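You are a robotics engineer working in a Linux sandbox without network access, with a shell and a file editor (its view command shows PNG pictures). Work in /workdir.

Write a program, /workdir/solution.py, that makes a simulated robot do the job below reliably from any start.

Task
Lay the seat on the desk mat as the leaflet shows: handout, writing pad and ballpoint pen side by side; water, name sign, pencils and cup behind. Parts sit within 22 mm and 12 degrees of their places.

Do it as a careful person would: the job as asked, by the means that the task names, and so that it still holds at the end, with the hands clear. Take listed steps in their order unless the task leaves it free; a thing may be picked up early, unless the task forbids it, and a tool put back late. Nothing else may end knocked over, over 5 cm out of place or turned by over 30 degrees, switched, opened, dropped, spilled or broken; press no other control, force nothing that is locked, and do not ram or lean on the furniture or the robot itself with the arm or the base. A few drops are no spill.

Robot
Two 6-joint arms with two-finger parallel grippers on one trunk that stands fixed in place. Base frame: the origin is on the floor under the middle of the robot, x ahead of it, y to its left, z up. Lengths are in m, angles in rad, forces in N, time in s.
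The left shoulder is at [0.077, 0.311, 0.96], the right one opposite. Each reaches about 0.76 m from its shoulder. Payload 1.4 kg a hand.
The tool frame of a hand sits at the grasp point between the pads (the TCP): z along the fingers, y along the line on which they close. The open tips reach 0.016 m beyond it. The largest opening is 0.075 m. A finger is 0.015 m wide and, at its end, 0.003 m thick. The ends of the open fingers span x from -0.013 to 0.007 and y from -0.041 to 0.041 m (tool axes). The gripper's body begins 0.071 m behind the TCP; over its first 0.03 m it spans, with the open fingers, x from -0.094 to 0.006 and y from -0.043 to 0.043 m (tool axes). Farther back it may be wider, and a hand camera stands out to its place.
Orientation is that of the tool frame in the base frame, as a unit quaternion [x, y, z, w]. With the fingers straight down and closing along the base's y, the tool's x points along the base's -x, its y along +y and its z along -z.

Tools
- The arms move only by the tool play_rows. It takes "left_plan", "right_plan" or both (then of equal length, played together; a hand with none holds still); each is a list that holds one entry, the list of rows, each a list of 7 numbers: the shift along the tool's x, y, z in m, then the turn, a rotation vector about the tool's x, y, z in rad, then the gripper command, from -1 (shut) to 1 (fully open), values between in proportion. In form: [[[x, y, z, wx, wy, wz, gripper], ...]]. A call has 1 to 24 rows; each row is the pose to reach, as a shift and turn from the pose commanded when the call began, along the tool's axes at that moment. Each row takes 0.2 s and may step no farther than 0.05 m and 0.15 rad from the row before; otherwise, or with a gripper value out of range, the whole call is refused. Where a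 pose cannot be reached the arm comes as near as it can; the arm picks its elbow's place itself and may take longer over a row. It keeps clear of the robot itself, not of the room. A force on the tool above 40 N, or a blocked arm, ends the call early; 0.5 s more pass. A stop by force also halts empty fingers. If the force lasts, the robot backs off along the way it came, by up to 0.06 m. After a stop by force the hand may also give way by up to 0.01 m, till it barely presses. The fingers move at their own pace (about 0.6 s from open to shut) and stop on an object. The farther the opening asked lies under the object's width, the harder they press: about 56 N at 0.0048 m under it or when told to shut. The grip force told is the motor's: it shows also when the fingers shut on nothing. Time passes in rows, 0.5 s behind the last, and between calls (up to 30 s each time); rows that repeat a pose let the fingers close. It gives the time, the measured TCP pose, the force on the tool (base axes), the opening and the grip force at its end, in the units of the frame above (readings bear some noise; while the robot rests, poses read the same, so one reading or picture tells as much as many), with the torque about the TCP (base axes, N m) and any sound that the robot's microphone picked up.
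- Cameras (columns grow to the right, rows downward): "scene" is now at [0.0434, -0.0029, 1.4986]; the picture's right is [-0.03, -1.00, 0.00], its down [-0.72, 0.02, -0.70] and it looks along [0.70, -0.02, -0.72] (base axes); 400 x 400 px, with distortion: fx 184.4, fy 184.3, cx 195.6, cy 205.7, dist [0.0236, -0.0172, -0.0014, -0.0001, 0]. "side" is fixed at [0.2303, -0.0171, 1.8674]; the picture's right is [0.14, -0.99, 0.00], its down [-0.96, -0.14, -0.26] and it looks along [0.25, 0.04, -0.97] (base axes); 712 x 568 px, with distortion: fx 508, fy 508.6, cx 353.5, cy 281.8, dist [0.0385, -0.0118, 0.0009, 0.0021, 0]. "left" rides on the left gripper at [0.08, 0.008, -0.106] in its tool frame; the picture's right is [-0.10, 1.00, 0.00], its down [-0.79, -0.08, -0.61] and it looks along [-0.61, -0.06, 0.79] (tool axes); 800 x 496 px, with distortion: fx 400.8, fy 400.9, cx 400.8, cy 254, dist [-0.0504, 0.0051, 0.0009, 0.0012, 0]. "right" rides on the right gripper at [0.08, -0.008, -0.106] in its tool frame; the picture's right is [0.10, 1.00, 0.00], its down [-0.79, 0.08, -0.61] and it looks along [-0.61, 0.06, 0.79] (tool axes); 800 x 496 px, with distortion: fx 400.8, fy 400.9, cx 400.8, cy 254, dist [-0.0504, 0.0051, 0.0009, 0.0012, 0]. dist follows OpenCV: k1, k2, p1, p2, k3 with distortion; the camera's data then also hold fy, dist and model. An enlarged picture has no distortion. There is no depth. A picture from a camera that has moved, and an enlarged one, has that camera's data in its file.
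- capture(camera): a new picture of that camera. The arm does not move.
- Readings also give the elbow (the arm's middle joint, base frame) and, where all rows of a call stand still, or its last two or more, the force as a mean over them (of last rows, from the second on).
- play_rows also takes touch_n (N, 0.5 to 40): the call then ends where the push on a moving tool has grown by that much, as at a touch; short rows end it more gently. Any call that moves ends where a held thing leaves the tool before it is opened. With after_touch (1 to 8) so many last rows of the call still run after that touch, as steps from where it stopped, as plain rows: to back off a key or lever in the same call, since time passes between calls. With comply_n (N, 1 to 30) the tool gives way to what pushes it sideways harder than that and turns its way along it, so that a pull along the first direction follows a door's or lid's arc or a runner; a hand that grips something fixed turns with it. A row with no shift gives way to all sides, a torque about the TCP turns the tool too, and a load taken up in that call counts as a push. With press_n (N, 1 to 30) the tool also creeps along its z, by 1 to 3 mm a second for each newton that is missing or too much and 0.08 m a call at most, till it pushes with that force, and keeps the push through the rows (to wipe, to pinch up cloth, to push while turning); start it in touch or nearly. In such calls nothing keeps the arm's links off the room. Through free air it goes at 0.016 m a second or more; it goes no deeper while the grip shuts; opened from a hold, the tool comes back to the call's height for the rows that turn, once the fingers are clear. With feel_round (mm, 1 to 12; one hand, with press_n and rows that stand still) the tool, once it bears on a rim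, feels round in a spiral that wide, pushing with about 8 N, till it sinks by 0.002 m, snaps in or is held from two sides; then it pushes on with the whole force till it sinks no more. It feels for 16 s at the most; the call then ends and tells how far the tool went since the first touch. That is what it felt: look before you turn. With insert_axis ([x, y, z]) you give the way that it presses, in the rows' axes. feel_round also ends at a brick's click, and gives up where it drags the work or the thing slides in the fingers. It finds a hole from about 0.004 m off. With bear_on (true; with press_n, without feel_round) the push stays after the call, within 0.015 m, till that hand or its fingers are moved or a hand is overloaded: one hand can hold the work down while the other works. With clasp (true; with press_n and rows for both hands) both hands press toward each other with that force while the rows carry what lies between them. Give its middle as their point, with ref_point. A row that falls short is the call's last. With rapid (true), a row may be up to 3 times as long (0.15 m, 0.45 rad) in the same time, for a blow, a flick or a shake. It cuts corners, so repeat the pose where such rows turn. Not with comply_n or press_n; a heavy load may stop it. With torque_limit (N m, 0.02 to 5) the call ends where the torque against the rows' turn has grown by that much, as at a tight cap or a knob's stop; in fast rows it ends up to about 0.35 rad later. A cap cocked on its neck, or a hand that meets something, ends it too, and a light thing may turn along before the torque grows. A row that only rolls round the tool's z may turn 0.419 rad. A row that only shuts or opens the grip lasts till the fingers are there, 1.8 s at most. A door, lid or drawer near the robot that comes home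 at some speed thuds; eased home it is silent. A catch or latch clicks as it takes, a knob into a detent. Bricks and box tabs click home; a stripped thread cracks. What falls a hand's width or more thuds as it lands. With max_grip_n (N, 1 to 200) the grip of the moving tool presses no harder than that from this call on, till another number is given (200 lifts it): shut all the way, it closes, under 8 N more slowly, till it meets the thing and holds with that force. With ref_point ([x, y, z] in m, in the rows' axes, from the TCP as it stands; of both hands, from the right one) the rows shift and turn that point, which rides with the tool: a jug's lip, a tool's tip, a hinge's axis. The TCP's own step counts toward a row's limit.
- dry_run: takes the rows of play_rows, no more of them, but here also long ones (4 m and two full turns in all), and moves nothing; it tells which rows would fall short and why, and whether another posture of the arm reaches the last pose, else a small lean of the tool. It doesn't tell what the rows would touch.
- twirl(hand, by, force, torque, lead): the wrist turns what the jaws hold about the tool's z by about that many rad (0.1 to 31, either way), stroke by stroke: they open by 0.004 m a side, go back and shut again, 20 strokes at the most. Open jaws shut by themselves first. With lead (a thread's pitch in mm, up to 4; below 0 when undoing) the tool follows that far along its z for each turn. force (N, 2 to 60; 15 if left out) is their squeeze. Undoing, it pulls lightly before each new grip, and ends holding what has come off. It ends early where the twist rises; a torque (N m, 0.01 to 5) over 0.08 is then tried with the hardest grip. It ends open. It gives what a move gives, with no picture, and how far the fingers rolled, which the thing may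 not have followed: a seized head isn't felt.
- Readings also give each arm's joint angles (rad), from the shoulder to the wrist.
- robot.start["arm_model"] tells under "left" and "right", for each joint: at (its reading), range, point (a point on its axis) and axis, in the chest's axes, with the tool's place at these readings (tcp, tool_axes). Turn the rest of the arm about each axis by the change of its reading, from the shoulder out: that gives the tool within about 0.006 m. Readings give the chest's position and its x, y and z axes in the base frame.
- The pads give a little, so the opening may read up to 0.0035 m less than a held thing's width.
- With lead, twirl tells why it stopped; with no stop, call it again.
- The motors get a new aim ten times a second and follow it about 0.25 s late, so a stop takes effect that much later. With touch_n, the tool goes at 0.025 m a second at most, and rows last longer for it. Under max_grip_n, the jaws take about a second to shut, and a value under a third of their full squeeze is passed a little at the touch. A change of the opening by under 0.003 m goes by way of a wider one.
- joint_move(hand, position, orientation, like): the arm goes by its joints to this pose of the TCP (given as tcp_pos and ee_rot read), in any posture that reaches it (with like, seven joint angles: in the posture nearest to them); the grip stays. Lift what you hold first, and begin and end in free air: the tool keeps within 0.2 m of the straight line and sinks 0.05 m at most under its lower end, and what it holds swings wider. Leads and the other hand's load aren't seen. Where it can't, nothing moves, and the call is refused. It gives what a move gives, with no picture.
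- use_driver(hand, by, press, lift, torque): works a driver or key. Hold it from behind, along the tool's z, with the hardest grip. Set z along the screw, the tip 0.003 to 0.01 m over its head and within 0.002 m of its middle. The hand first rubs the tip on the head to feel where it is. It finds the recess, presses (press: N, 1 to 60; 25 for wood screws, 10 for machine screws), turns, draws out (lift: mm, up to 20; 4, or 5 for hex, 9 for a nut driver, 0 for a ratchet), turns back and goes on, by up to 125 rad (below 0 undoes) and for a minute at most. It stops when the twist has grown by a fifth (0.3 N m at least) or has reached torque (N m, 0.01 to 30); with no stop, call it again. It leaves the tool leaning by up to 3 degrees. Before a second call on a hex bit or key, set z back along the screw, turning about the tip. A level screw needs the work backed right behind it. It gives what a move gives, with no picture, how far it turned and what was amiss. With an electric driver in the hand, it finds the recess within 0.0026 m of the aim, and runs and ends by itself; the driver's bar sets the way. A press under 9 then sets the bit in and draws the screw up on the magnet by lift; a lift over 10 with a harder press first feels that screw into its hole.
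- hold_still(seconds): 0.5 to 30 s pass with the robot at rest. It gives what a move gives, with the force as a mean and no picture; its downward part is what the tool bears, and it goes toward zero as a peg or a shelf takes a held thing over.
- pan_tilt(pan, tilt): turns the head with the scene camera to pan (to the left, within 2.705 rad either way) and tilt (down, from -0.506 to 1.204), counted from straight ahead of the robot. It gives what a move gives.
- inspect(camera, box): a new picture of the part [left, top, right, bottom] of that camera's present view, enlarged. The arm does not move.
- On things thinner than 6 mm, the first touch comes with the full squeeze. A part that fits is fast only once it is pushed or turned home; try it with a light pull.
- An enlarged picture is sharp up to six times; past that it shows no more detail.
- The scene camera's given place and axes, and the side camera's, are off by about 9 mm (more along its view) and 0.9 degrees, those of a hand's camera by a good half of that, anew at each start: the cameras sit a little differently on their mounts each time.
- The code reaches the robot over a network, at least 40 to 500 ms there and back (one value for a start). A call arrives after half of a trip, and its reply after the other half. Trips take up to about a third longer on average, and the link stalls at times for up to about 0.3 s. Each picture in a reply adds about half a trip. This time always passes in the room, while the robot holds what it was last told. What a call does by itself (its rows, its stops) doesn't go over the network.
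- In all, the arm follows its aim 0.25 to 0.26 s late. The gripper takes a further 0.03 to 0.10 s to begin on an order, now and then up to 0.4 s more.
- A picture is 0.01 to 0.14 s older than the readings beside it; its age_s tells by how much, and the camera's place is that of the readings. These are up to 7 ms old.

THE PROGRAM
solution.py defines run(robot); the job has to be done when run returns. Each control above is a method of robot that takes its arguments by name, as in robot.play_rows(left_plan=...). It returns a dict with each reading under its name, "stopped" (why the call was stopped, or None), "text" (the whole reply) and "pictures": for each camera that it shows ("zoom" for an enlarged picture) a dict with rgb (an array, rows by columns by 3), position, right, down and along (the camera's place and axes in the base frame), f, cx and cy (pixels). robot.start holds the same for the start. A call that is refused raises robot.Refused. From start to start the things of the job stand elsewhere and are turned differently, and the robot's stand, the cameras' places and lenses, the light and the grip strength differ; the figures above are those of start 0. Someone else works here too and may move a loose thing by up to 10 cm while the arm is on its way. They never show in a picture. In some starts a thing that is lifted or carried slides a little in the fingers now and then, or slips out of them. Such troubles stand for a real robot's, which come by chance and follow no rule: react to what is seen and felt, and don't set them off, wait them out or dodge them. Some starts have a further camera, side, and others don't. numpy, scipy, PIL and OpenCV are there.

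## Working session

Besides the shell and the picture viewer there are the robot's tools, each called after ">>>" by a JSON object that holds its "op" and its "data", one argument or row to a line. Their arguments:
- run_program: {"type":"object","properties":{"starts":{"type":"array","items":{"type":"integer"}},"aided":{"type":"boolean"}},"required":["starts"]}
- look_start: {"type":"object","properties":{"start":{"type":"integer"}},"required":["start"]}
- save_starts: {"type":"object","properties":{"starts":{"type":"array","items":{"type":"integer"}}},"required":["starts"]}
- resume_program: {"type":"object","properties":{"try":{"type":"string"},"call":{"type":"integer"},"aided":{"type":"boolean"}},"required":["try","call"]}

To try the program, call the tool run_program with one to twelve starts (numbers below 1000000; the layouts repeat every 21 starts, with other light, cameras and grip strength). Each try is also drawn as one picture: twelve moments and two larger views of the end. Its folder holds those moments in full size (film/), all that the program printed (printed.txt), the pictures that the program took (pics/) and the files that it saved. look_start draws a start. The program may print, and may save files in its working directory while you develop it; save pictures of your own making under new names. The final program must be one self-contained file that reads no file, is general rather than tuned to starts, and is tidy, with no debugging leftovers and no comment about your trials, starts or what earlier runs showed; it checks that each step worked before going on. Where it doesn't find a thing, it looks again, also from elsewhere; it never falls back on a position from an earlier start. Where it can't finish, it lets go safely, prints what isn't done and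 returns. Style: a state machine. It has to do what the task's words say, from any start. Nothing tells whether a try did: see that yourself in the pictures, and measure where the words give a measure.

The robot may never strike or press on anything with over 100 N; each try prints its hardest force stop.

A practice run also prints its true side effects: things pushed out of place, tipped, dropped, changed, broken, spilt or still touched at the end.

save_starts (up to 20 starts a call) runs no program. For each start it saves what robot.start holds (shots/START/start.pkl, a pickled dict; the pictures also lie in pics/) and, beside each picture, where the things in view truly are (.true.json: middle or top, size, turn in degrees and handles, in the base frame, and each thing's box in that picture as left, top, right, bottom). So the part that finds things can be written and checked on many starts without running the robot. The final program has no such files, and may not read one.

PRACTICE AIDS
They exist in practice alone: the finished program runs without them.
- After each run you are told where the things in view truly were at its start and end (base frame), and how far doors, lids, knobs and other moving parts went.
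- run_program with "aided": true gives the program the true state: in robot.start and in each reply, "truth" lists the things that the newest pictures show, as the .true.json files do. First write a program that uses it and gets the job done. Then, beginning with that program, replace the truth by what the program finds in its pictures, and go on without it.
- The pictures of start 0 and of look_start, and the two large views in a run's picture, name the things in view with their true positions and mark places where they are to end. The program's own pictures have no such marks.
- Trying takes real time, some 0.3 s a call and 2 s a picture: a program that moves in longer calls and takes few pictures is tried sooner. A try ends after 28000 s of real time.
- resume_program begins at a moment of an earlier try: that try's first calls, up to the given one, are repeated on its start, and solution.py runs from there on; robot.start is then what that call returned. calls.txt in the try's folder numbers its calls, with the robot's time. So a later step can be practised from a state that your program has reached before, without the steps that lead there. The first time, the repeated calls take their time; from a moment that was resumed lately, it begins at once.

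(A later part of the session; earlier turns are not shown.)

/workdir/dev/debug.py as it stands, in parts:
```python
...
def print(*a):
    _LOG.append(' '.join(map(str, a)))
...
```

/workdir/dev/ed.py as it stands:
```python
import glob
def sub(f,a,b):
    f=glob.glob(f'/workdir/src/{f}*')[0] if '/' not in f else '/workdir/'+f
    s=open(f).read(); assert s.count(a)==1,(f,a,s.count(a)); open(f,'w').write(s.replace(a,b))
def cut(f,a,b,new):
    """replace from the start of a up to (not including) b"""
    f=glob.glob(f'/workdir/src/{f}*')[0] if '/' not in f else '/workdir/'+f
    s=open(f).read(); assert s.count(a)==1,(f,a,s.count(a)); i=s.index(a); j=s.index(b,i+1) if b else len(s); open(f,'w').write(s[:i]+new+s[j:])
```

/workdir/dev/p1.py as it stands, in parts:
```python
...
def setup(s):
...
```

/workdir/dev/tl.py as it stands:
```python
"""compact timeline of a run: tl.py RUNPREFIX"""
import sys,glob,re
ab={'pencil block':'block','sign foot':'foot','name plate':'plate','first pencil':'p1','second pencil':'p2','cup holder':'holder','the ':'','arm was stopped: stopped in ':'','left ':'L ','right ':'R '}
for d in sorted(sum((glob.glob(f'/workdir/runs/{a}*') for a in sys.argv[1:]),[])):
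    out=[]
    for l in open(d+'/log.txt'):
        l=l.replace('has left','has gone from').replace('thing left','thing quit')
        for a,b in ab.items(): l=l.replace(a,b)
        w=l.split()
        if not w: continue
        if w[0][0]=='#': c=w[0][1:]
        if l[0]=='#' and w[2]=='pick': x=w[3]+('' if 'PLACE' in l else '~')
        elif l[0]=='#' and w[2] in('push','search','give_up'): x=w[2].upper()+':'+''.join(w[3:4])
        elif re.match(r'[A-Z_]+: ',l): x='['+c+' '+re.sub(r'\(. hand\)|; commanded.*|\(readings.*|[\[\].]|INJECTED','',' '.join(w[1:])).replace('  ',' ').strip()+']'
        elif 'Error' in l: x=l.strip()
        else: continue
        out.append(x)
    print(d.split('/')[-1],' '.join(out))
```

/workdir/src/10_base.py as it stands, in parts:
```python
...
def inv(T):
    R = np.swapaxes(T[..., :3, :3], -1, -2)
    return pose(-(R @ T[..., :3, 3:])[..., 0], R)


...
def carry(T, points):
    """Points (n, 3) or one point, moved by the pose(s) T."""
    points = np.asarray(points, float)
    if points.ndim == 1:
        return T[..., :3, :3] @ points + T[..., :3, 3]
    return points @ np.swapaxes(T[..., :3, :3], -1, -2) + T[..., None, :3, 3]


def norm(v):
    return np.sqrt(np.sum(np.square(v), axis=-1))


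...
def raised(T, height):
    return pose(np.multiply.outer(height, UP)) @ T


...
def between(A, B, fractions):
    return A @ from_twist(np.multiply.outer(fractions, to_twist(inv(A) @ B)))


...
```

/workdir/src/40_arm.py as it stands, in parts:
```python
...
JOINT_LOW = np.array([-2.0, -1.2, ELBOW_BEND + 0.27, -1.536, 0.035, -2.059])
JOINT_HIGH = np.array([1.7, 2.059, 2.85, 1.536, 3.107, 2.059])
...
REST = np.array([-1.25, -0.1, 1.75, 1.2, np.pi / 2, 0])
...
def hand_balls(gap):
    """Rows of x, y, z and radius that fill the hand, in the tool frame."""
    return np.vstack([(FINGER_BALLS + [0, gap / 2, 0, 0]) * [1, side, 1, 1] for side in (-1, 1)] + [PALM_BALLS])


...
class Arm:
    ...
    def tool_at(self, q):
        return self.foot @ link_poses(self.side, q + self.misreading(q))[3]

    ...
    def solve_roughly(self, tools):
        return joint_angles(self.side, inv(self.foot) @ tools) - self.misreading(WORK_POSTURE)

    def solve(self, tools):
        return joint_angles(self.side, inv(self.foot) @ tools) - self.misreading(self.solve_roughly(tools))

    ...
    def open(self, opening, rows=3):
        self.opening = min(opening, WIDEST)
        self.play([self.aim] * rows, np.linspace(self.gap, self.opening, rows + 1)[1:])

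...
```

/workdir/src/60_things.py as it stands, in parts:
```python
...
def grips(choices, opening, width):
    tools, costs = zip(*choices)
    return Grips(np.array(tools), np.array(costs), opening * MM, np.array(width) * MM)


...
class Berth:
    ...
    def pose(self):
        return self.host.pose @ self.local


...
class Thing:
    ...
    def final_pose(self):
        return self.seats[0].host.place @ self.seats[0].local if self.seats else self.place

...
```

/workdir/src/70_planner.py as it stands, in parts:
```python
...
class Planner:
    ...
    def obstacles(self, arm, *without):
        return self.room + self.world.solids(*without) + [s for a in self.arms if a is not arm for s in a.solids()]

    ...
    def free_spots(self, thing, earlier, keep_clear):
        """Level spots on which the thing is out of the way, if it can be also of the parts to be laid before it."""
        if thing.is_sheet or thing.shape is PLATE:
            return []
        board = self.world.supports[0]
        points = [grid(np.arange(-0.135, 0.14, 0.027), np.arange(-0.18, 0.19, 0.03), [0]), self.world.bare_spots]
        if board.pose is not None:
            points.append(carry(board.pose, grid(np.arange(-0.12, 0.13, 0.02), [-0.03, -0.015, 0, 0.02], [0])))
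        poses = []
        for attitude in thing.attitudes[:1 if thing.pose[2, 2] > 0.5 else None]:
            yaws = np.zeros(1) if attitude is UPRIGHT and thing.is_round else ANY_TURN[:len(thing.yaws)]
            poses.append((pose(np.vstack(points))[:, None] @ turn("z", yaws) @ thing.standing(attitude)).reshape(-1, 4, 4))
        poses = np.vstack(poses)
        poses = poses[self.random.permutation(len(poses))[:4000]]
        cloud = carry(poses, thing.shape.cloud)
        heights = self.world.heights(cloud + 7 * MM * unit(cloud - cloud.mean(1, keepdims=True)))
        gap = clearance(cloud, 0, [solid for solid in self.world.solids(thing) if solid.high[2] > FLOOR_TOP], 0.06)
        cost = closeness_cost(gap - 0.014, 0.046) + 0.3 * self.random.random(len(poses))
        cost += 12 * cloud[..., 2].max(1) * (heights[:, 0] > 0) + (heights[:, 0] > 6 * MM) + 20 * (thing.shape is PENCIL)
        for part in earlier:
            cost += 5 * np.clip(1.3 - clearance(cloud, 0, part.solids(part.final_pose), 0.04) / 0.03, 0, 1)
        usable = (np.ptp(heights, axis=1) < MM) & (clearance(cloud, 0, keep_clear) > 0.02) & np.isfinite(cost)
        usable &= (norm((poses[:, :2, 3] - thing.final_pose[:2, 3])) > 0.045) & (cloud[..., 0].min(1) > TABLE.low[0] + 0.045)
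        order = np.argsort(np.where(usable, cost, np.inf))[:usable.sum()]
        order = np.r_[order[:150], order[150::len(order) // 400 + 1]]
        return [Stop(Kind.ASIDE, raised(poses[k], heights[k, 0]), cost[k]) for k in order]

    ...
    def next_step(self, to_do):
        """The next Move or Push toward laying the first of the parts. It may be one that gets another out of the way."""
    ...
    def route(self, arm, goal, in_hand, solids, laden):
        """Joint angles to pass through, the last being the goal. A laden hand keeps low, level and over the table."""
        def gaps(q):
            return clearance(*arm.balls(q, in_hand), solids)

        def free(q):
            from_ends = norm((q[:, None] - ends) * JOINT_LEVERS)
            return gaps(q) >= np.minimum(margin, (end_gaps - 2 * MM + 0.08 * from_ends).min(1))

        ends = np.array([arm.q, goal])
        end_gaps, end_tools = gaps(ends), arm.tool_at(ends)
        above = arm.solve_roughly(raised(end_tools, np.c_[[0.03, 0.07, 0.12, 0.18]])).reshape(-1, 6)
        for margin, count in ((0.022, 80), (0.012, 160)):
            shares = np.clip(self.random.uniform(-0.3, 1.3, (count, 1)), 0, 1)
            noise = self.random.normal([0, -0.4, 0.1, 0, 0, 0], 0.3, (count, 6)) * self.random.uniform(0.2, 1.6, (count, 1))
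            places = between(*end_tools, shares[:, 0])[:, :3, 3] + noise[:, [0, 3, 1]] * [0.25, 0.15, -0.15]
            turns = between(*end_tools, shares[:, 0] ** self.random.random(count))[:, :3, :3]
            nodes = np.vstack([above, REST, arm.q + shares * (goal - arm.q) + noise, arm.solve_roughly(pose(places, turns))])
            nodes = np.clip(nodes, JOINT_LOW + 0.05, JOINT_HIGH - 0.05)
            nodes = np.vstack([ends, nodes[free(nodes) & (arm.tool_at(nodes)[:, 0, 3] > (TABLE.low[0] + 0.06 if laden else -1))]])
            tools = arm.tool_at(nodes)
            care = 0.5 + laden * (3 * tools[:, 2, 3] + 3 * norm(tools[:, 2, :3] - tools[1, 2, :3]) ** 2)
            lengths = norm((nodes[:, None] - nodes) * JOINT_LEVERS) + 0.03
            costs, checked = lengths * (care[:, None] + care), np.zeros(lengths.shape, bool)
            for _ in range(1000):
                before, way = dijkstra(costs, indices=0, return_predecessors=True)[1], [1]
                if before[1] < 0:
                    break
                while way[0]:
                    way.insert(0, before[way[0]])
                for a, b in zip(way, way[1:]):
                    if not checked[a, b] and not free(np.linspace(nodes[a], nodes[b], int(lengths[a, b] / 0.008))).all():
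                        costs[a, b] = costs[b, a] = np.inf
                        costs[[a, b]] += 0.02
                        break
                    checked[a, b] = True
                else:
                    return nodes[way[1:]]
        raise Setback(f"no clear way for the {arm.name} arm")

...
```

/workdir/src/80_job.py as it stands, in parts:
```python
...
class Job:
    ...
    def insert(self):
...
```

```bash
cd /workdir && python dev/tl.py 017 | cut -c1-2500; cat dev/lib.py dev/s2.py dev/s1.py dev/raw.py
```

```text
017_start105 foot~ [101 foot at 15 187 43 t3] foot~ block~ [153 block at -56 -141 140 t2] block~ [178 no clear way for R arm] [193 no clear way for R arm] holder~ [234 holder at -72 100 52 t0] holder~ handout [286 handout at -35 111 67 t25] [305 handout has turned in fingers] GIVE_UP:
017_start106 block~ [107 block at -5 -146 51 t0] block~ holder~ [166 no clear way for R arm] [183 holder at 180 -105 224 t8] handout pad [240 pad at -43 -61 69 t26] pen [288 pen at 117 115 57 t91] SEARCH:pen pen [324 pen is no longer where it was] SEARCH:pen pen [350 fingers missed pen] SEARCH:pen pen [399 pen is no longer where it was] SEARCH:pen pen~ [439 fingers missed pen] foot [471 foot at 90 178 57 t9] foot plate~ plate bottle [566 bottle at 110 -140 98 t0] bottle cup~ [622 cup at -156 327 74 t10] cup~ block p1 p2 SEARCH:holder SEARCH:holder
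017_start108 foot~ handout pad cup~ [182 cup at -81 120 74 t0] pen [208 pen at 95 300 69 t91] pen~ [229 pen is no longer where it was] pen~ [248 fingers missed pen] pen~ [273 pen is no longer where it was] pen~ [292 fingers missed pen] pen~ [317 pen is no longer where it was] pen~ [336 fingers missed pen] pen~ [361 pen is no longer where it was] pen~ [380 fingers missed pen] foot PUSH:foot holder~ [454 holder at 67 -27 94 t2] holder~ plate~ [503 plate at -44 -354 103 t0] plate~ plate PUSH:foot PUSH:foot bottle [637 bottle at 159 -169 97 t0] bottle block p1 p2 holder cup [828 R row 2 : held thing quit tool]
017_start110 foot~ [104 no clear way for R arm] [119 foot at 116 -258 170 t17] handout [139 handout at -71 -288 139 t90] handout pad pen~ block~ [248 block at -39 -259 135 t6] block~ [268 block is no longer where it was] block~ [287 fingers missed block] block~ [312 block is no longer where it was] block~ [331 fingers missed block] block~ [356 block is no longer where it was] block~ [375 fingers missed block] block~ [400 fingers missed block] block~ [425 block is no longer where it was] bottle~ foot~ [495 no clear way for R arm] foot plate [564 plate at -42 -364 108 t1] plate PUSH:foot holder~ [640 holder at -28 120 58 t2] bottle holder cup [718 cup at -86 306 68 t0] cup
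017_start113 foot~ holder~ [135 no clear way for R arm] handout [181 handout at -57 -234 144 t85] handout pad [238 pad at -54 -285 141 t85] pad pen [294 pen at 93 83 51 t90] pen foot plate~ plate [447 plate does not go into foot] bottle~ bottle block~ [597 block at -24 -535 53 t4] block~ block p1 p2 [785 p2 does not go into block] [825 p2 has turned in fingers] [896 L arm cannot go straight there] GIVE_UP: [914 L arm cannot go straight there]
017_start114 holder~ [100 no clear way for R arm] [115 no clear way for R arm] [130 holder at 97 -263 198 t4] handout pad pen~ [204 pen at 100 359 47 t90] pen~ block~ [255 block at -107 -171 49 t0] block~ pen PUSH:foot foot~ [355 foot at 129 204 39 t4] foot~ foot bottle~ [434 bottle at 110 -383 146 t8] plate [459 plate at 61 -192 129 t3] SEARCH:pen PUSH:pen [488 pen is no longer where it was] SEARCH:pen PUSH:pen SEARCH:pen PUSH:pen SEARCH:plate SEARCH:plate bottle block p1 p2 SEARCH:holder holder [755 holder is no longer where it was] SEARCH:holder holder cup [831 R row 21 : held thing quit tool] [882 R row 5 : held thing quit tool] [915 R row 4 : held thing quit tool] [1000 cup does not go into holder] [1095 cup does not go into holder] [1190 cup does not go into holder] [1285 cup does not go into holder] [1368 cup does not go into holder] GIVE_UP:
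017_start115 holder~ [101 holder at -33 102 90 t3] holder~ handout [155 handout at -60 -140 174 t64] PUSH:handout PUSH:handout pad [225 pad at -48 -152 144 t47] SEARCH:pad SEARCH:pad pen~ [290 pen is no longer where it was] pen~ [309 fingers missed pen] pen~ [334 pen is no longer where it was] pen~ [353 fingers missed pen] pen~ [378 pen is no longer where it was] pen~ [397 fingers missed pen] pen~ [422 pen is no longer where it was] pen~ [441 fingers missed pen] pen~ [466 pen is no longer where it was] PUSH:foot PUSH:foot foot [526 foot at 110 50 44 t9] foot plate~ plate PUSH:foot bottle block SEARCH:bottle p1 SEARCH:bottle p2 [738 p2 at 57 -145 151 t0] SEARCH:bottle PUSH:p2 SEARCH:bottle p2~ p2 holder SEARCH:bottle cup~ cup
017_start120 SEARCH:plate foot~ [110 foot at 78 12 97 t10] foot~ bottle~ block~ handout [223 handout at -27 84 69 t29] pad [266 pad at -57 -330 139 t91] pad pen foot plate [384 plate at 138 -6 99 t1] SEARCH:plate SEARCH:plate bottle [470 bottle is no longer where it was] bottle
import glob,json,pickle,sys,time,os
for _f in sorted(glob.glob('/workdir/src/*.py')): exec(compile(open(_f).read(),_f,'exec'))
np.set_printoptions(suppress=True,linewidth=200,precision=2)
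def load(f):
    p=json.load(open(f[:-4]+'.json')); p={k:np.array(v) if isinstance(v,list) else v for k,v in p.items()}; p['rgb']=cv2.imread(f)[...,::-1].copy(); return p
def show(view,items,size=400,pad=25):
    O=[Outline(s,T,view,o) for s,T,o in items]; U=np.vstack([o.pixels for o in O]+[view.project(carry(T,s.middle))[None] for s,T,o in items])
    c=(U.min(0)+U.max(0))/2; k=size/((U.max(0)-U.min(0)).max()+2*pad)
    im=np.nan_to_num(np.exp(view.image)*162-12); im=(np.clip(im/255,0,1)**.7*255).astype('u1')[...,::-1]
    im=cv2.warpAffine(im,np.c_[k*np.eye(2),size/2-k*c],(size,size),flags=cv2.INTER_CUBIC)
    for o in O:
        for u,r in zip(o.pixels,o.rim): cv2.circle(im,tuple((((u-c)*k+size/2)*16).astype(int)),14,(0,255,0) if r else (0,255,255),-1,cv2.LINE_AA,4)
    return im
def sheet(ims,f='pics/a.png',n=4):
    ims=list(ims)+[ims[0]*0]*(-len(ims)%n); cv2.imwrite('/workdir/'+f,np.vstack([np.hstack(ims[i:i+n]) for i in range(0,len(ims),n)]))
def truth(s):
    T={}
    for t in json.load(open(f'/workdir/shots/{s%21}/pics/000_scene.true.json'))['things']:
        n=t['name'].split()[-1]; n={'booklet':'handout','handout':'paper'}.get(n,n); T[n+'2' if n in T else n]=t
    b=T['sorter']['centre']; m=np.array([round((b[0]+.052)/.05)*.05+.005,round((b[1]+.315)/.05)*.05+.025,.75])
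    return T,m
def _obj(c,d): o=c.__new__(c); o.__dict__.update(d); return o
class Rec: pass
def fits(run,pat='*'):
    for f in sorted(glob.glob(f'/tmp/fits/{run}/{pat}.pkl')):
        r=_obj(Rec,pickle.load(open(f,'rb'))); r.name=os.path.basename(f)[:-4]; r.run=f.split('/')[-2]
        r.views=[_obj(View,dict(v,image=v['image'].astype(np.float32),blockers=[_obj(Solid,b) for b in v['blockers']])) for v in r.views]
        if hasattr(r,'others'): r.others=[_obj(Solid,o) for o in r.others]; r.shape=globals().get(r.shape)
        yield r
def world_of(r):
    W=World(); W.bare_spots=r.bare
    for t in W.things: t.pose,b=r.things[t.name]; t.berth=None if b is None else (t.seats+t.stock)[b]
    arms=[_obj(Arm,a) for a in r.arms]
    return W,arms,Planner(W,arms,r.stand)
def label(im,t): cv2.putText(im,t,(3,14),0,.45,(255,0,255),1,cv2.LINE_AA); return im
def whole(view,w=800):
    im=np.nan_to_num(np.exp(view.image)*162-12); im=(np.clip(im/255,0,1)**.7*255).astype('u1')[...,::-1]; return cv2.resize(im,(w,w*im.shape[0]//im.shape[1]))
"""s2.py RUN/call/partindex ... : redo that survey with the current src and show the part"""
from lib import *
ims=[]; S=int(os.environ.get('S',300))
for a in sys.argv[1:]:
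  run,pat,k=a.split('/')
  for r in fits('*'+run,pat+'*survey'):
    W,arms,P=world_of(r); un=W.survey(r.views[0]); h=W.parts[int(k)]; q=W.find(h,r.views[0])
    print(a,h.name,(to_twist(h.pose)*[1e3,1e3,1e3,57,57,57]).round(),bool(h.berth),'q%.2f'%q,[t.name for t in un])
    ims.append(label(show(r.views[0],[(h.shape,h.pose,W.solids(h))],S,int(os.environ.get('PAD',25))),a))
sheet(ims,n=min(len(ims),1500//S))
from lib import *
ims=[]; size=int(os.environ.get('S',300))
for a in sys.argv[1:]:
  run,pat=a.split('/')
  for r in fits('*'+run,pat+'*'):
    for v in r.views: ims.append(label(show(v,[(r.shape,r.pose,r.others)],size),r.run[9:]+' '+r.name))
sheet(ims,n=min(len(ims),1500//size))
"""raw pictures by call number: raw.py run n1 n2 ..."""
import sys,glob,os,cv2,numpy as np
d='/workdir/runs/'+sys.argv[1]
fs=[f for f in sorted(glob.glob(d+'/pics/*.png'),key=lambda f:int(os.path.basename(f).split('_')[0])) if not os.path.basename(f).startswith('000')]
calls=[int(l.split()[0]) for l in open(d+'/calls.txt') if l.split()[-1] in('capture','inspect')]
W=int(os.environ.get('W',500)); H=W*5//8; ims=[]
for n in map(int,sys.argv[2:]):
    k=max(i for i,c in enumerate(calls) if c<=n); im=cv2.imread(fs[k]); s=min(W/im.shape[1],H/im.shape[0]); im=cv2.resize(im,None,fx=s,fy=s,interpolation=cv2.INTER_AREA)[:H,:W]
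    o=np.zeros((H,W,3),'u1'); o[:im.shape[0],:im.shape[1]]=((im/255)**.75*255).astype('u1'); cv2.putText(o,f'{calls[k]} {os.path.basename(fs[k])}',(3,14),0,.5,(255,0,255),1); ims.append(o)
n=min(1500//W,len(ims)); ims+=[ims[0]*0]*(-len(ims)%n); cv2.imwrite('/workdir/pics/a.png',np.vstack([np.hstack(ims[i:i+n]) for i in range(0,len(ims),n)]))
```

```bash
cd /workdir && cat src/30_vision.py src/50_eyes.py
```

```text
# ---------------------------------------------------------------- fitting shapes to pictures

TABLE_GREY = 150.0
BLACK_LEVEL = 12.0


def colour_match(pixels, colours):
    """How well (0 to 1) pixels of a View lie within the ranges of these colour numbers."""
    red, green, blue = np.moveaxis(pixels, -1, 0)
    ranges = COLOUR_RANGES[colours]
    miss = 0
    for k, (value, soft) in enumerate((((red + green + blue) / 3, 0.25), (red - green, 0.06), (blue - green, 0.06))):
        miss = np.maximum(miss, np.maximum(ranges[..., k, 0] - value, value - ranges[..., k, 1]) / soft)
    return np.nan_to_num(np.clip(1 - miss, 0, 1))


class View:
    """A picture with its camera's pose in the world; pixels are logarithms of the colour over the table's."""

    def __init__(self, picture, camera, table_colour=TABLE_GREY, blockers=()):
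        balanced = picture["rgb"] * np.float32(TABLE_GREY / table_colour)
        self.image = np.log((balanced + BLACK_LEVEL) / (TABLE_GREY + BLACK_LEVEL)).astype(np.float32)
        self.camera, self.blockers = camera, list(blockers)
        self.focal = np.array([picture["f"], picture.get("fy", picture["f"])])
        self.centre = np.array([picture["cx"], picture["cy"]]) - 0.5
        self.dist = np.array(picture.get("dist", np.zeros(5)), float)
        self.size = np.array(self.image.shape[1::-1])

    @property
    def eye(self):
        return self.camera[:3, 3]

    def project(self, points):
        local = (points - self.eye) @ self.camera[:3, :3]
        depth = np.maximum(local[..., 2], 1e-3)
        x, y = local[..., 0] / depth, local[..., 1] / depth
        if self.dist.any():
            k1, k2, p1, p2, k3 = self.dist
            x, y = np.clip(x, -4, 4), np.clip(y, -4, 4)
            r = np.minimum(x * x + y * y, 2.5)
            scale = 1 + r * (k1 + r * (k2 + r * k3))
            x, y = (x * scale + 2 * p1 * x * y + p2 * (r + 2 * x * x),
                    y * scale + 2 * p2 * x * y + p1 * (r + 2 * y * y))
        return np.stack([x, y], -1) * self.focal + self.centre

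    def sample(self, pixels):
        """Colours at pixels (..., 2); NaN outside the picture."""
        flat = pixels.reshape(-1, 2).astype(np.float32)
        rows = np.pad(flat, ((0, 1024 - len(flat) % 1024), (0, 0))).reshape(-1, 1024, 2)
        values = cv2.remap(self.image, rows, None, cv2.INTER_LINEAR, borderValue=(np.nan,) * 3)
        return values.reshape(-1, 3)[:len(flat)].reshape(pixels.shape[:-1] + (3,))

    def without(self, solids):
        """The view with these solids painted out."""
        covered = np.zeros(self.image.shape[:2], np.uint8)
        for solid in solids:
            corners = np.clip(self.project(solid.corners), -5000, 5000).astype(np.int32)
            cv2.fillConvexPoly(covered, cv2.convexHull(corners), 1)
        view = copy.copy(self)
        view.image = np.where(covered[..., None], np.float32(np.nan), self.image)
        return view

    def sees(self, points, solids=()):
        pixels = self.project(points)
        seen = np.all((pixels > 3) & (pixels < self.size - 4), axis=1)
        for solid in itertools.chain(self.blockers, solids):
            seen[seen] = ~solid.hides(points[seen], self.eye)
        return seen


class Outline:
    """The edge points of a shape that a view shows, and the picture's edges across them."""

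    def __init__(self, shape, T, view, others):
        to_eye = carry(inv(T), view.eye) - shape.edge
        front_a, front_b = (np.sum(to_eye * face, 1) > 0 for face in (shape.face_a, shape.face_b))
        chosen = np.flatnonzero((front_a != front_b) | (front_a & shape.sharp))
        for skin in shape.skins:
            chosen = chosen[~skin.hides(shape.edge[chosen], carry(inv(T), view.eye))]
        self.possible = len(chosen)
        chosen = chosen[view.sees(carry(T, shape.edge[chosen]), others)]
        self.view, self.local, self.contrast = view, shape.edge[chosen], shape.contrast
        self.rim = (front_a != front_b)[chosen]
        self.colour = np.where(self.rim, shape.edge_colour[chosen], 0)
        self.points = carry(T, self.local)
        self.pixels = view.project(self.points)
        self.scale = view.focal[0] / np.maximum((self.points - view.eye) @ view.camera[:3, 2], 0.02)
        self.along = unit(view.project(carry(T, self.local + 1e-4 * shape.tangent[chosen])) - self.pixels)
        outward = view.project(carry(T, self.local + 1e-4 * (shape.face_a + shape.face_b)[chosen])) - self.pixels
        normal = self.along[:, ::-1] * [1, -1]
        self.normal = normal * np.where(np.sum(normal * outward, 1) < 0, -1, 1)[:, None]

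    def strength(self, reach):
        """Edge strength at the offsets -reach..reach (pixels), less where the colour inside is wrong."""
        steps = np.arange(-reach - 3, reach + 4)
        lines = self.pixels[:, None] + self.normal[:, None] * steps[:, None]
        profile = sum(self.view.sample(lines + side * self.along[:, None]) for side in (-1.5, 0, 1.5)) / 3
        change = np.nan_to_num(norm(profile[:, 4:-2] - profile[:, 2:-4]))
        match = colour_match(profile, self.colour[:, None])
        inside = np.maximum(match[:, :-6], match[:, 1:-5])
        lasting = np.nan_to_num(norm(profile[:, 6:] - profile[:, :-6]))
        return np.minimum(change, 0.2 * change + lasting), 0.3 + inside * (0.7 - 0.3 * match[:, 6:])

    def slopes(self, frame):
        """Pixels that each point moves across its edge for a twist of the shape in this frame."""
        moved = carry(frame @ from_twist(1e-5 * np.eye(6)) @ inv(frame), self.points)
        return np.sum((self.view.project(moved) - self.pixels) * self.normal, -1).T / 1e-5

    def nearest_edges(self, width):
        """Offset (pixels) and contrast of the likeliest edge near each point."""
        width = np.maximum(width * self.scale, 1.5)
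        reach = int(min(2 * width.max(), 30)) + 1
        change, fitting = self.strength(reach)
        before, peak, after = change[:, :-2], change[:, 1:-1], change[:, 2:]
        steps = np.arange(1 - reach, reach)
        merit = ((peak >= before) & (peak > after)) * peak / (peak + 2 * self.contrast) * fitting[:, 1:-1]
        best = np.argmax(merit * np.exp(-0.5 * (steps / width[:, None]) ** 2), 1)
        at = np.arange(len(best)), best
        fine = 0.5 * (before[at] - after[at]) / np.minimum(before[at] - 2 * peak[at] + after[at], -1e-6)
        return steps[best] + np.clip(fine, -0.5, 0.5), np.where(merit[at] > 0, peak[at] * fitting[:, 1:-1][at], 0)


@dataclass
class Fit:
    pose: np.ndarray
    edges: float = 0.0      # share of the visible outline that lies on an edge of the picture
    colour: float = 0.0     # share of the visible surface that has the right colour
    seen: float = 0.0       # share of the edges that nothing hides
    information: np.ndarray = None

    @property
    def quality(self):
        return self.edges * np.sqrt(self.colour) * min(1.0, self.seen / 0.25)


def best_twist(outlines, frame, search):
    """The twist, on a grid within +-search, that lays the outlines on the most edges."""
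    counts = np.where(search > 0, {1: 81, 2: 41, 3: 21}.get(np.count_nonzero(search), 11), 1)
    twists = grid(*[np.linspace(-half, half, count) for half, count in zip(search, counts)])
    score = 0
    for outline in outlines:
        slopes = outline.slopes(frame)
        travel = np.abs(slopes) * search
        reach = int(min(travel.sum(1).max(), 150)) + 2
        change, fitting = outline.strength(reach)
        merit = change ** 2 / (change ** 2 + outline.contrast ** 2) * fitting * np.where(outline.rim, 1, 0.5)[:, None]
        blur = 2 * int(np.median(travel.max(1)) / counts.max() + 0.5) + 1
        merit = uniform_filter1d(maximum_filter1d(merit, blur, axis=1), blur + 2, axis=1)
        merit[:, [0, -1]] = 0
        some = np.arange(0, len(merit), len(merit) // 300 + 1)
        offsets = np.clip(np.rint(twists @ slopes[some].T).astype(int) + reach, 0, 2 * reach)
        score = score + merit[some, offsets].mean(1)
    return twists[np.argmax(score - 0.01 * norm(twists / np.maximum(search, 1e-9)) ** 2)]


def surface_match(shape, T, views, others):
    """How well the visible surface has its colours; each colour counts alike unless little of it shows."""
    shown, matched = np.zeros((2, len(COLOURS)))
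    for view in views:
        facing = np.sum(unit(carry(inv(T), view.eye) - shape.spot) * shape.spot_normal, 1) - 0.2
        chosen = np.flatnonzero((facing > 0) & (shape.spot_colour > 0))
        chosen = chosen[view.sees(carry(T, shape.spot[chosen]), [skin.at(T) for skin in shape.skins] + others)]
        colours = shape.spot_colour[chosen]
        match = colour_match(view.sample(view.project(carry(T, shape.spot[chosen]))), colours)
        np.add.at(shown, colours, facing[chosen])
        np.add.at(matched, colours, facing[chosen] * match)
    return float((np.sum(matched / (shown + 5)) + 0.05) / (np.sum(shown / (shown + 5)) + 0.1))


def fit_shape(shape, T, views, others, frame, search, sigma):
    """Fit a shape near pose T to the views' edges.

    search and sigma are twists in the given frame: how far to look, and how far the pose may give afterwards.
    """
    search, sigma = np.asarray(search, float), np.asarray(sigma, float)
    given = np.zeros(6)
    for width in ([None] if search.any() else []) + [2 * MM, 1.2 * MM, 0.7 * MM, 0.5 * MM]:
        outlines = [Outline(shape, T, view, others) for view in views]
        seen = max(len(outline.points) / max(outline.possible, 1) for outline in outlines)
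        outlines = [outline for outline in outlines if outline.rim.sum() >= 8]
        if not outlines:
            return Fit(T)
        if width is None:
            step = best_twist(outlines, frame, search)
        else:
            slopes = np.vstack([outline.slopes(frame) for outline in outlines])
            offset, contrast = np.hstack([outline.nearest_edges(width) for outline in outlines])
            scale = np.hstack([outline.scale for outline in outlines])
            step = np.zeros(6)
            for _ in range(5):
                miss = (offset - slopes @ step) / np.maximum(0.6 * width * scale, 0.6)
                weight = contrast ** 2 / (contrast ** 2 + 0.6 * shape.contrast ** 2) / (1 + miss ** 2) ** 2
                information = slopes.T * weight @ slopes
                step = np.linalg.solve(information + np.diag(sigma ** -2.0),
                                       slopes.T @ (weight * offset) - given / sigma ** 2)
            given += step
        T = rigid(frame @ from_twist(step) @ inv(frame) @ T)
        frame = frame @ from_twist(step)
    on_edge = (np.abs(offset - slopes @ step) < np.maximum(MM * scale, 1.6)) * np.clip(2 * contrast / shape.contrast, 0, 1)
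    edges = on_edge[np.hstack([outline.rim for outline in outlines])].mean()
    return Fit(T, float(edges), surface_match(shape, T, views, others), seen, information)


def likely_poses(shape, attitude, yaws, view, lookalikes, area, count=6):
    """The poses on the table, in this attitude, at which the picture has the shape's colours and other ones round it."""
    key = carry(attitude, shape.spot[shape.spot_colour == shape.key].mean(0))
    view = view.without(lookalikes)
    step = 12 * MM if shape.radius > 0.1 else 4 * MM
    seeds = grid(*[np.arange(low, high, step) for low, high in zip(*area[:, :2])], [key[2]])
    if len(seeds) * len(yaws) > 50000:
        seeds = seeds[colour_match(view.sample(view.project(seeds)), shape.key) > 0.7]
    seeds = seeds[view.sees(seeds)]
    if not len(seeds):
        return []
    seeds = seeds[::len(seeds) * len(yaws) // 50000 + 1]
    groups = [np.flatnonzero(shape.spot_colour == colour) for colour in set(shape.spot_colour) - {0}]
    groups = [group[::len(group) // 50 + 1] for group in groups]
    corners = carry(attitude, shape.corners)
    outward = unit(ring(1, 0, 24))
    sides = ConvexHull(corners[:, :2] - key[:2]).equations
    reach = ((7 * MM - sides[:, 2]) / np.maximum(outward[:, :2] @ sides[:, :2].T, 1e-9)).min(1)
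    probes = [(carry(attitude, shape.spot[group]) - key, shape.spot_normal[group] @ attitude[:3, :3].T,
               shape.spot_colour[group], 1 / len(groups)) for group in groups]
    probes.append((outward * reach[:, None] - key[2] * UP, unit(outward * corners[:, 2].max() + 0.012 * UP),
                   shape.key, -0.4))
    scores, to_eye = np.zeros((len(yaws), len(seeds))), unit(view.eye - seeds)
    for score, R in zip(scores, turn("z", yaws)):
        for points, normals, colours, weight in probes:
            facing = to_eye @ carry(R, normals).T > 0.2
            match = colour_match(view.sample(view.project(seeds[:, None] + carry(R, points))), colours)
            score += weight * np.sum(match * facing, 1) / np.maximum(facing.sum(1), 1)
    poses = []
    while len(poses) < count and scores.max() > 0.25:
        yaw, seed = np.unravel_index(scores.argmax(), scores.shape)
        poses.append(pose(seeds[seed]) @ turn("z", yaws[yaw]) @ pose(-key) @ attitude)
        scores[np.ix_(np.cos(yaws - yaws[yaw]) > 0.9, norm(seeds - seeds[seed]) < 0.014 + 0.1 * shape.radius)] = 0
    return poses


def turned_to_handle(T, view, others):
    """The holder's pose, turned to where its handle shows. The outline, being mostly round, tells little of that."""
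    def blueness(view, points):
        return view.sample(view.project(points)) @ [-1, 0, 1]

    yaws = np.arange(0, 360, 2) * DEG
    points = carry(T @ turn("z", yaws), HANDLE_LINE).reshape(-1, 3)
    body = max(np.median(np.nan_to_num(blueness(view, carry(T, HOLDER.spot)))), 0.3)
    likeness = np.nan_to_num(np.clip(blueness(view.without([HOLDER.skins[0].at(T)]), points) / body - 0.55, -0.15, 0.3))
    score = (likeness * view.sees(points, others)).reshape(len(yaws), -1).sum(1) + 0.1 * np.exp(-8 * np.sin(yaws / 2))
    return T @ turn("z", yaws[uniform_filter1d(score, 3, mode="wrap").argmax()])


def mat_border(offset):
    """Points all round the mat, this far outside its edge."""
    half = MAT.skins[0].high
    t = np.linspace(-0.95, 0.95, 24)
    sides = [np.c_[np.full(24, s * (half[0] + offset)), t * half[1]] for s in (-1, 1)]
    sides += [np.c_[t * half[0], np.full(24, s * (half[1] + offset))] for s in (-1, 1)]
    return np.c_[np.vstack(sides), np.full(96, half[2])]


def likeliest_mat(view, poses, offset):
    """The one of the poses at which the picture is dark inside the mat's edge and light outside."""
    inside, outside = (view.sample(view.project(carry(poses, mat_border(side * offset)))).mean(-1) for side in (-1, 1))
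    return poses[np.argmax(np.nan_to_num(np.clip(outside - inside, -0.2, 0.6)).sum(1))]


def locate_camera(view, others, slack):
    """Correct the view's camera pose, which may be turned by up to slack, on the mat's edges."""
    plain = copy.copy(view)     # without the mat's thin light seam, which would pass for its edge
    opened = cv2.morphologyEx(np.nan_to_num(view.image, nan=9), cv2.MORPH_OPEN, np.ones((5, 5), np.uint8))
    plain.image = opened + 0 * view.image
    guess = np.eye(4)
    if slack > 2 * DEG:
        angles = np.arange(-slack, slack, 1.1 * DEG)
        twists = grid([0], [0], [0], angles, angles, angles)
        guess = likeliest_mat(view, view.camera @ from_twist(twists) @ inv(view.camera), 14 * MM)
    for search in ([0, 0, 0.012, 0.02, 0.02, 0.02], np.zeros(6)):
        fit = fit_shape(MAT, guess, [plain], others, view.camera, search, [0.008] * 3 + [0.02] * 3)
        guess = fit.pose
    view.camera = inv(fit.pose) @ view.camera
    return fit


def table_colour(picture, camera):
    """The table's red, green and blue round the mat."""
    view = View(picture, camera)
    samples = view.sample(view.project(mat_border(15 * MM)))
    samples = samples[np.isfinite(samples[:, 0])]
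    samples = samples[samples.mean(1) >= np.percentile(samples.mean(1), 30)]
    return np.exp(np.median(samples, 0)) * (TABLE_GREY + BLACK_LEVEL) - BLACK_LEVEL


def stated_camera(picture):
    axes = np.stack([picture["right"], picture["down"], picture["along"]], 1)
    return pose(picture["position"], Rotation.from_matrix(axes).as_matrix())


def stitch(tiles):
    """One picture from enlarged pictures of the same camera."""
    focal = tiles[0]["f"]
    boxes = np.array([(np.array([0, 0, *tile["rgb"].shape[1::-1]]) - [tile["cx"], tile["cy"]] * 2) * focal / tile["f"]
                      for tile in tiles])
    corner = boxes[:, :2].min(0)
    width, height = np.ceil(boxes[:, 2:].max(0) - corner).astype(int)
    whole = np.full((height, width, 3), np.nan, np.float32)
    for tile, place in zip(tiles, boxes):
        scale = focal / tile["f"]
        warp = np.c_[scale * np.eye(2), place[:2] - corner + (scale - 1) / 2]
        part = cv2.warpAffine(tile["rgb"].astype(np.float32), warp, (width, height), borderValue=(np.nan,) * 3)
        np.copyto(whole, part, where=np.isfinite(part))
    return {"rgb": whole, "f": focal, "cx": -corner[0], "cy": -corner[1]}


# ---------------------------------------------------------------- the cameras

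WORK_AREA = np.array([(-0.21, -0.68, 0.0), (0.25, 0.44, 0.14)])
TILE = 66


def fingertip_shape():
    shape = Shape(fingers(WIDEST, *FINGER_SECTIONS[:2]), spacing=0.8 * MM, creases=False)
    outer = shape.edge[:, 2] > (FINGER_SECTIONS[1][0] + 0.5) * MM
    for name in ("edge", "tangent", "face_a", "face_b", "sharp", "edge_colour"):
        setattr(shape, name, getattr(shape, name)[outer])
    return shape


def whitener(information, shift, angle):
    """The matrix that turns a fit's pose error into standard deviations, which are at least those given."""
    spread = np.linalg.inv(information + np.eye(6)) + np.diag(np.repeat([shift, angle], 3) ** 2)
    return np.linalg.cholesky(np.linalg.inv(spread)).T


class Eyes:
    """Takes pictures and gives them as views of the world."""

    def __init__(self, robot, arms):
        self.robot, self.arms = robot, arms
        self.stand = self.overview = self.table_colour = None
        self.calibrations = {}

    def capture(self, camera):
        return self.robot.capture(camera=camera)["pictures"][camera]

    def enlarge(self, camera, corner, size):
        frame = [int(value) for value in (*corner, *(corner + size))]
        return self.robot.inspect(camera=camera, box=frame)["pictures"]["zoom"]

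    def find_mat(self, pan, tilt):
        """Turn the head, and fix the world frame and the scene camera on the mat."""
        self.robot.pan_tilt(pan=pan, tilt=tilt)
        self.robot.hold_still(seconds=0.5)
        picture = self.capture("scene")
        view = View(picture, stated_camera(picture))
        mat = pose((0.5, 0, 0.75))
        for step, counts in ((0.02, (10, 15, 2, 2)), (0.005, (5, 5, 4, 3))):
            shifts = grid(*[np.arange(-count, count + 1) for count in counts]) * step * [1, 1, 2, 5]
            mat = likeliest_mat(view, mat @ pose(shifts[:, :3]) @ turn("z", shifts[:, 3]), 0.8 * step)
        camera = inv(mat) @ view.camera
        self.table_colour = table_colour(picture, camera)
        self.overview = View(picture, camera, self.table_colour)
        close = self.scene_view(mat_border(30 * MM))
        locate_camera(close, [], 3 * DEG)
        fit = locate_camera(close, [], 0)
        self.overview.camera = close.camera
        mat = view.camera @ inv(close.camera)
        self.stand = inv(pose(mat[:3, 3]) @ turn("z", yaw_of(mat)))
        for arm in self.arms:
            arm.foot = self.stand @ arm.foot_on_robot
            self.calibrations[arm] = Calibration(arm)
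        return fit.edges > 0.6 and fit.seen > 0.7

    def scene_view(self, points=None):
        """An enlarged view from the head that holds the points, or the whole work area."""
        if points is None:
            points = grid(*[np.linspace(low, high, count) for low, high, count in zip(*WORK_AREA, (9, 20, 2))])
        pixels = np.clip(self.overview.project(points), 0, self.overview.size - 1)
        low, high = pixels.min(0), pixels.max(0)
        origin = (low + high - ((high - low) // TILE + 1) * TILE) / 2
        corners = np.clip(origin + np.unique((pixels - origin) // TILE, axis=0) * TILE, 0, self.overview.size - TILE - 2)
        picture = stitch([self.enlarge("scene", corner, TILE + 2) for corner in corners])
        return View(picture, self.overview.camera, self.table_colour, [s for arm in self.arms for s in arm.solids()])

    def hand_view(self, arm, about=None):
        """The view of a hand's camera, enlarged twice about a point if one is given."""
        arm.rest()
        blockers = arm.solids()[:6] + [s for other in self.arms if other is not arm for s in other.solids()]
        if about is None:
            picture = self.capture(arm.name)
        else:
            lens = View(self.robot.start["pictures"][arm.name], arm.tool @ arm.mount)
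            picture = self.enlarge(arm.name, np.clip(lens.project(about) - lens.size / 4, 0, lens.size / 2), lens.size / 2)
        return View(picture, arm.tool @ arm.mount, arm.table_colour, blockers)


class Calibration:
    """How an arm and its camera truly stand, from pictures of its fingertips and of the mat."""

    SPREAD = np.repeat([0.015, 0.006, 0.035, 0.035, 0.02, 0.02, 0.01, 0.01], 3)

    def __init__(self, arm):
        self.arm, self.foot, self.mount = arm, arm.foot, arm.mount
        self.mount_weight, self.sightings, self.knows_fingertips = np.eye(6) / 0.006, [], False

    def sight_fingertips(self, picture):
        """Fix the camera on the hand from a picture of the open fingers, and tell whether that is done."""
        if not self.knows_fingertips:
            view = View(picture, self.mount, self.arm.table_colour)
            fit = fit_shape(fingertip_shape(), np.eye(4), [view], [], view.camera, [0.018] * 3 + [0] * 3, [0.006] * 6)
            if fit.edges > 0.8:
                self.mount, self.knows_fingertips = inv(fit.pose) @ view.camera, True
                self.mount_weight = whitener(fit.information + np.eye(6) / 0.008 ** 2, 1e-4, 1e-4)
                self.update()
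        return self.knows_fingertips

    def sight_mat(self, picture, others):
        arm, known = self.arm, len(self.sightings)
        view = View(picture, arm.tool @ arm.mount, arm.table_colour, arm.solids()[:6])
        locate_camera(view, others, (9 if known < 3 else 4) * DEG)
        fit = locate_camera(view, others, 0)
        if fit.edges > 0.85 and fit.seen > 0.3:
            arm.table_colour = (known * arm.table_colour + table_colour(picture, view.camera)) / (known + 1)
            self.sightings.append((arm.q, view.camera, whitener(fit.information, 0.5 * MM, 0.001)))
            self.update()

    def misses(self, scaled):
        arm = self.arm
        foot, arm.offset, arm.sag, mount = (scaled * self.SPREAD).reshape(4, 6)
        arm.foot, arm.mount = self.foot @ from_twist(foot), self.mount @ from_twist(mount)
        return np.array([self.mount_weight @ mount] + [weight @ to_twist(inv(camera) @ arm.tool_at(q) @ arm.mount)
                                                       for q, camera, weight in self.sightings])

    def update(self):
        """Fit the arm's model to the sightings, and tell how many of them agree with it."""
        scaled = np.zeros(len(self.SPREAD))
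        for loss in ("soft_l1", "cauchy"):
            scaled = least_squares(lambda x: np.r_[x, self.misses(x).ravel()], scaled, loss=loss, f_scale=2.5,
                                   max_nfev=12).x
        return np.sum(norm(self.misses(scaled)[1:]) < 7)

    def is_sound(self):
        return self.knows_fingertips and self.update() >= 6
```

```bash
cd /workdir && cat > dev/p3.py <<'E'
"""route robustness: first move of a layout, many seeds"""
from p1 import *
for s in map(int,sys.argv[1:]):
    W,arms,P,m=setup(s); mv=P.next_step(list(W.parts)); a=mv.arm; t=mv.thing; A,B=mv.start.pose@mv.hold,mv.end.pose@mv.hold
    a.q=a.solve(raised(A,mv.start.lift)); print(s,t.name,A[:3,3]*1e3,B[:3,3]*1e3,a.q,a.solve(raised(B,mv.end.lift)))
    for k in range(int(os.environ.get('N',8))):
        P.random=np.random.default_rng(k); t1=time.time()
        try:
            k=P.route(a,a.solve(raised(B,mv.end.lift)),np.vstack([hand_balls(mv.grips.width[1]),np.c_[carry(inv(mv.hold),t.shape.cloud),np.zeros(len(t.shape.cloud))]]),P.obstacles(a,t),True)
            print('%.1fs'%(time.time()-t1),*['(%.0f,%.0f,%.0f t%.0f)'%(*(carry(T,t.shape.middle)[:2]*1e3),carry(T,t.shape.corners)[:,2].min()*1e3,np.degrees(np.arccos(min(1,T[2,2])))) for T in a.tool_at(np.vstack([a.q,k]))@inv(mv.hold)])
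        except Setback: print('%.1fs NOROUTE'%(time.time()-t1))
E
python dev/p3.py 19 5 9
```

```text
19 sign foot [-84.66 111.23  24.51] [ -80.49 -569.51   21.51] [0.84 1.09 0.86 1.16 1.65 1.17] [-0.75  0.85  1.33  0.88  1.57  0.03]
2.4s (-84,111,33 t0) (13,-312,242 t9) (-80,-570,150 t0) (-80,-570,30 t0)
3.4s (-84,111,33 t0) (107,-276,213 t21) (-80,-570,150 t0) (-80,-570,30 t0)
1.3s (-84,111,33 t0) (-9,-241,238 t2) (-85,-545,172 t0) (-80,-570,30 t0)
2.2s (-84,111,33 t0) (-54,-55,164 t7) (-99,-479,211 t0) (-80,-570,30 t0)
1.3s (-84,111,33 t0) (49,-303,223 t7) (-80,-570,150 t0) (-80,-570,30 t0)
3.3s (-84,111,33 t0) (55,-177,230 t14) (-80,-570,150 t0) (-80,-570,30 t0)
9.0s NOROUTE
2.0s (-84,111,33 t0) (18,-93,193 t3) (-89,-572,167 t0) (-80,-570,30 t0)
5 sign foot [-26.43  22.01  25.14] [ -21.79 -568.96   22.14] [ 0.62  1.1   0.82  1.13  1.32 -1.22] [-0.61  1.04  0.96  0.88  1.55 -0.08]
0.6s (-27,24,33 t0) (24,-250,244 t6) (-20,-570,30 t0)
1.9s (-27,24,33 t0) (-8,-27,181 t6) (44,-344,177 t0) (-20,-570,30 t0)
1.1s (-27,24,33 t0) (-13,-20,167 t4) (0,-364,211 t0) (-20,-570,30 t0)
1.9s (-27,24,33 t0) (102,-304,239 t26) (-20,-570,30 t0)
1.2s (-27,24,33 t0) (-40,15,176 t4) (25,-333,193 t2) (-20,-570,30 t0)
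0.7s (-27,24,33 t0) (50,-231,242 t13) (-20,-570,30 t0)
1.2s (-27,24,33 t0) (50,-214,229 t20) (-20,-570,30 t0)
1.7s (-27,24,33 t0) (30,-143,229 t11) (36,-366,156 t3) (-20,-570,30 t0)
9 cup holder [-28.56 129.56  42.91] [-114.9  -537.17   39.91] [0.78 1.1  0.88 0.69 2.23 0.88] [-0.72  0.56  1.94 -0.14  1.43 -0.14]
2.6s (-14,119,33 t0) (4,-241,220 t7) (-104,-551,210 t0) (-104,-551,30 t0)
4.6s (-14,119,33 t0) (94,-352,277 t22) (-1,-527,154 t0) (-104,-551,30 t0)
1.5s (-14,119,33 t0) (7,-230,241 t0) (-87,-530,163 t0) (-104,-551,30 t0)
9.4s (-14,119,33 t0) (93,-131,191 t9) (-13,-488,179 t0) (-104,-551,30 t0)
2.4s (-14,119,33 t0) (114,-229,229 t13) (0,-506,189 t0) (-104,-551,30 t0)
2.2s (-14,119,33 t0) (73,-192,252 t11) (-81,-567,131 t0) (-104,-551,30 t0)
2.7s (-14,119,33 t0) (118,-435,261 t27) (-104,-551,30 t0)
3.5s (-14,119,33 t0) (46,-87,195 t0) (-104,-551,210 t0) (-104,-551,30 t0)
```

```bash
cd /workdir && python - <<'E'
import sys; sys.path.insert(0,'dev')
from ed import *
cut('70','        for margin, count in ((0.022, 80), (0.012, 160)):','            nodes = np.vstack([ends, nodes[free(nodes)','''        for margin, count in ((0.022, 60), (0.016, 80), (0.012, 120), (0.008, 160)):
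            shares = np.clip(self.random.uniform(-0.3, 1.3, (count, 1)), 0, 1)
            noise = self.random.normal([0, -0.4, 0.1, 0, 0, 0], 0.3, (count, 6)) * self.random.uniform(0.2, 1.6, (count, 1))
            places = between(*end_tools, shares[:, 0])[:, :3, 3] + noise[:, [0, 3, 1]] * [0.25, 0.15, -0.1]
            turns = between(*end_tools, shares[:, 0] ** self.random.random(count))[:, :3, :3]
            ladders = arm.solve_roughly(raised(pose(places, turns), np.c_[0:0.3:0.06]))
            lowest = ladders[np.argmax(gaps(ladders) > 0.028, 0), np.arange(count)]
            nodes = np.vstack([above, REST, arm.q + shares * (goal - arm.q) + noise, lowest])
            nodes = np.clip(nodes, JOINT_LOW + 0.05, JOINT_HIGH - 0.05)
''')
sub('70','for _ in range(1000):','for _ in range(400):')
sub('70','costs[[a, b]] += 0.02','costs[[a, b]] += 0.03')
E
python dev/p3.py 19 5 9
```

```text
19 sign foot [-84.66 111.23  24.51] [ -80.49 -569.51   21.51] [0.84 1.09 0.86 1.16 1.65 1.17] [-0.75  0.85  1.33  0.88  1.57  0.03]
3.8s (-84,111,33 t0) (-34,-249,226 t0) (-69,-451,210 t0) (-80,-570,30 t0)
0.9s (-84,111,33 t0) (80,-208,186 t7) (-35,-516,170 t0) (-80,-570,30 t0)
0.8s (-84,111,33 t0) (7,-361,229 t4) (-58,-478,197 t0) (-80,-570,30 t0)
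0.9s (-84,111,33 t0) (-11,-339,232 t1) (-86,-442,228 t0) (-80,-570,30 t0)
1.2s (-84,111,33 t0) (-48,-298,236 t0) (-63,-561,147 t13) (-80,-570,30 t0)
1.2s (-84,111,33 t0) (22,-179,209 t2) (-61,-528,163 t0) (-80,-570,30 t0)
1.1s (-84,111,33 t0) (-5,-190,211 t0) (-80,-570,150 t0) (-80,-570,30 t0)
1.1s (-84,111,33 t0) (59,-277,215 t7) (-38,-528,168 t0) (-80,-570,30 t0)
5 sign foot [-26.43  22.01  25.14] [ -21.79 -568.96   22.14] [ 0.62  1.1   0.82  1.13  1.32 -1.22] [-0.61  1.04  0.96  0.88  1.55 -0.08]
0.8s (-27,24,33 t0) (16,-159,190 t0) (25,-358,188 t0) (-20,-570,30 t0)
0.9s (-27,24,33 t0) (-12,-238,245 t8) (-20,-570,30 t0)
1.7s (-27,24,33 t0) (53,-140,230 t18) (9,-462,175 t16) (-20,-570,30 t0)
1.5s (-27,24,33 t0) (-54,-217,227 t0) (-14,-265,225 t0) (-20,-570,30 t0)
0.5s (-27,24,33 t0) (-27,-183,234 t0) (-28,-293,243 t0) (-20,-570,30 t0)
0.9s (-27,24,33 t0) (21,-204,205 t1) (-17,-464,143 t9) (-20,-570,30 t0)
0.8s (-27,24,33 t0) (-42,-231,228 t0) (-37,-307,225 t0) (-20,-570,30 t0)
0.6s (-27,24,33 t0) (-4,-100,172 t5) (20,-339,193 t0) (-20,-570,30 t0)
9 cup holder [-28.56 129.56  42.91] [-114.9  -537.17   39.91] [0.78 1.1  0.88 0.69 2.23 0.88] [-0.72  0.56  1.94 -0.14  1.43 -0.14]
3.2s (-14,119,33 t0) (2,-131,169 t0) (-85,-428,185 t0) (-104,-551,30 t0)
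1.3s (-14,119,33 t0) (32,-199,219 t0) (-59,-497,170 t0) (-104,-551,30 t0)
1.2s (-14,119,33 t0) (60,-166,223 t0) (-12,-532,167 t0) (-104,-551,30 t0)
1.6s (-14,119,33 t0) (4,-148,179 t0) (-94,-426,228 t0) (-104,-551,30 t0)
1.4s (-14,119,33 t0) (-38,-284,236 t0) (-104,-551,150 t0) (-104,-551,30 t0)
1.4s (-14,119,33 t0) (44,-170,212 t0) (-50,-494,198 t0) (-104,-551,30 t0)
1.3s (-14,119,33 t0) (97,-188,199 t0) (24,-616,90 t0) (-104,-551,30 t0)
1.8s (-14,119,33 t0) (98,-138,196 t18) (-12,-520,197 t14) (-104,-551,30 t0)
```

```bash
cd /workdir && cat dev/pall.sh; pkill -f rp.py; cp /tmp/pc.txt /tmp/pc_old.txt; python - <<'E'
import sys; sys.path.insert(0,'dev')
from ed import *
sub('70','''        for part in earlier:
            cost += 5''','''        cost += 1.5 * (norm(poses[:, :3, 3] - thing.middle) + norm(poses[:, :3, 3] - thing.final_pose[:3, 3]))
        for part in earlier:
            cost += 5''')
E
cat > dev/pstat.py <<'E'
import sys,re
for f in sys.argv[1:]:
    L=[l for l in open(f) if l.startswith('==')]
    print(f,len(L),'moves',sum(l.count('|') for l in L),'far',sum(int(y)<-400 for l in L for y in re.findall(r'ASIDE -?\d+,(-?\d+)',l)),'fail',sum(l.count('FAIL')+l.count('NOROUTE') for l in L),'secs',sum(int(l.split()[-2]) for l in L))
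E
time sh dev/pall.sh > /tmp/pd.txt 2>&1; python dev/pstat.py /tmp/pc_old.txt /tmp/pd.txt
```

```text
cd /workdir; export OMP_NUM_THREADS=1; python dev/p1.py 0 1 2 3 4 5 6 7 8 9 > /tmp/pa.txt 2>&1 & python dev/p1.py 10 11 12 13 14 15 16 17 18 19 > /tmp/pb.txt 2>&1; wait; cat /tmp/pa.txt /tmp/pb.txt
/tmp/pc_old.txt 20 moves 307 far 40 fail 1 secs 720
/tmp/pd.txt 20 moves 302 far 30 fail 0 secs 253
real	2m15.348s
user	4m5.818s
sys	0m3.159s
```

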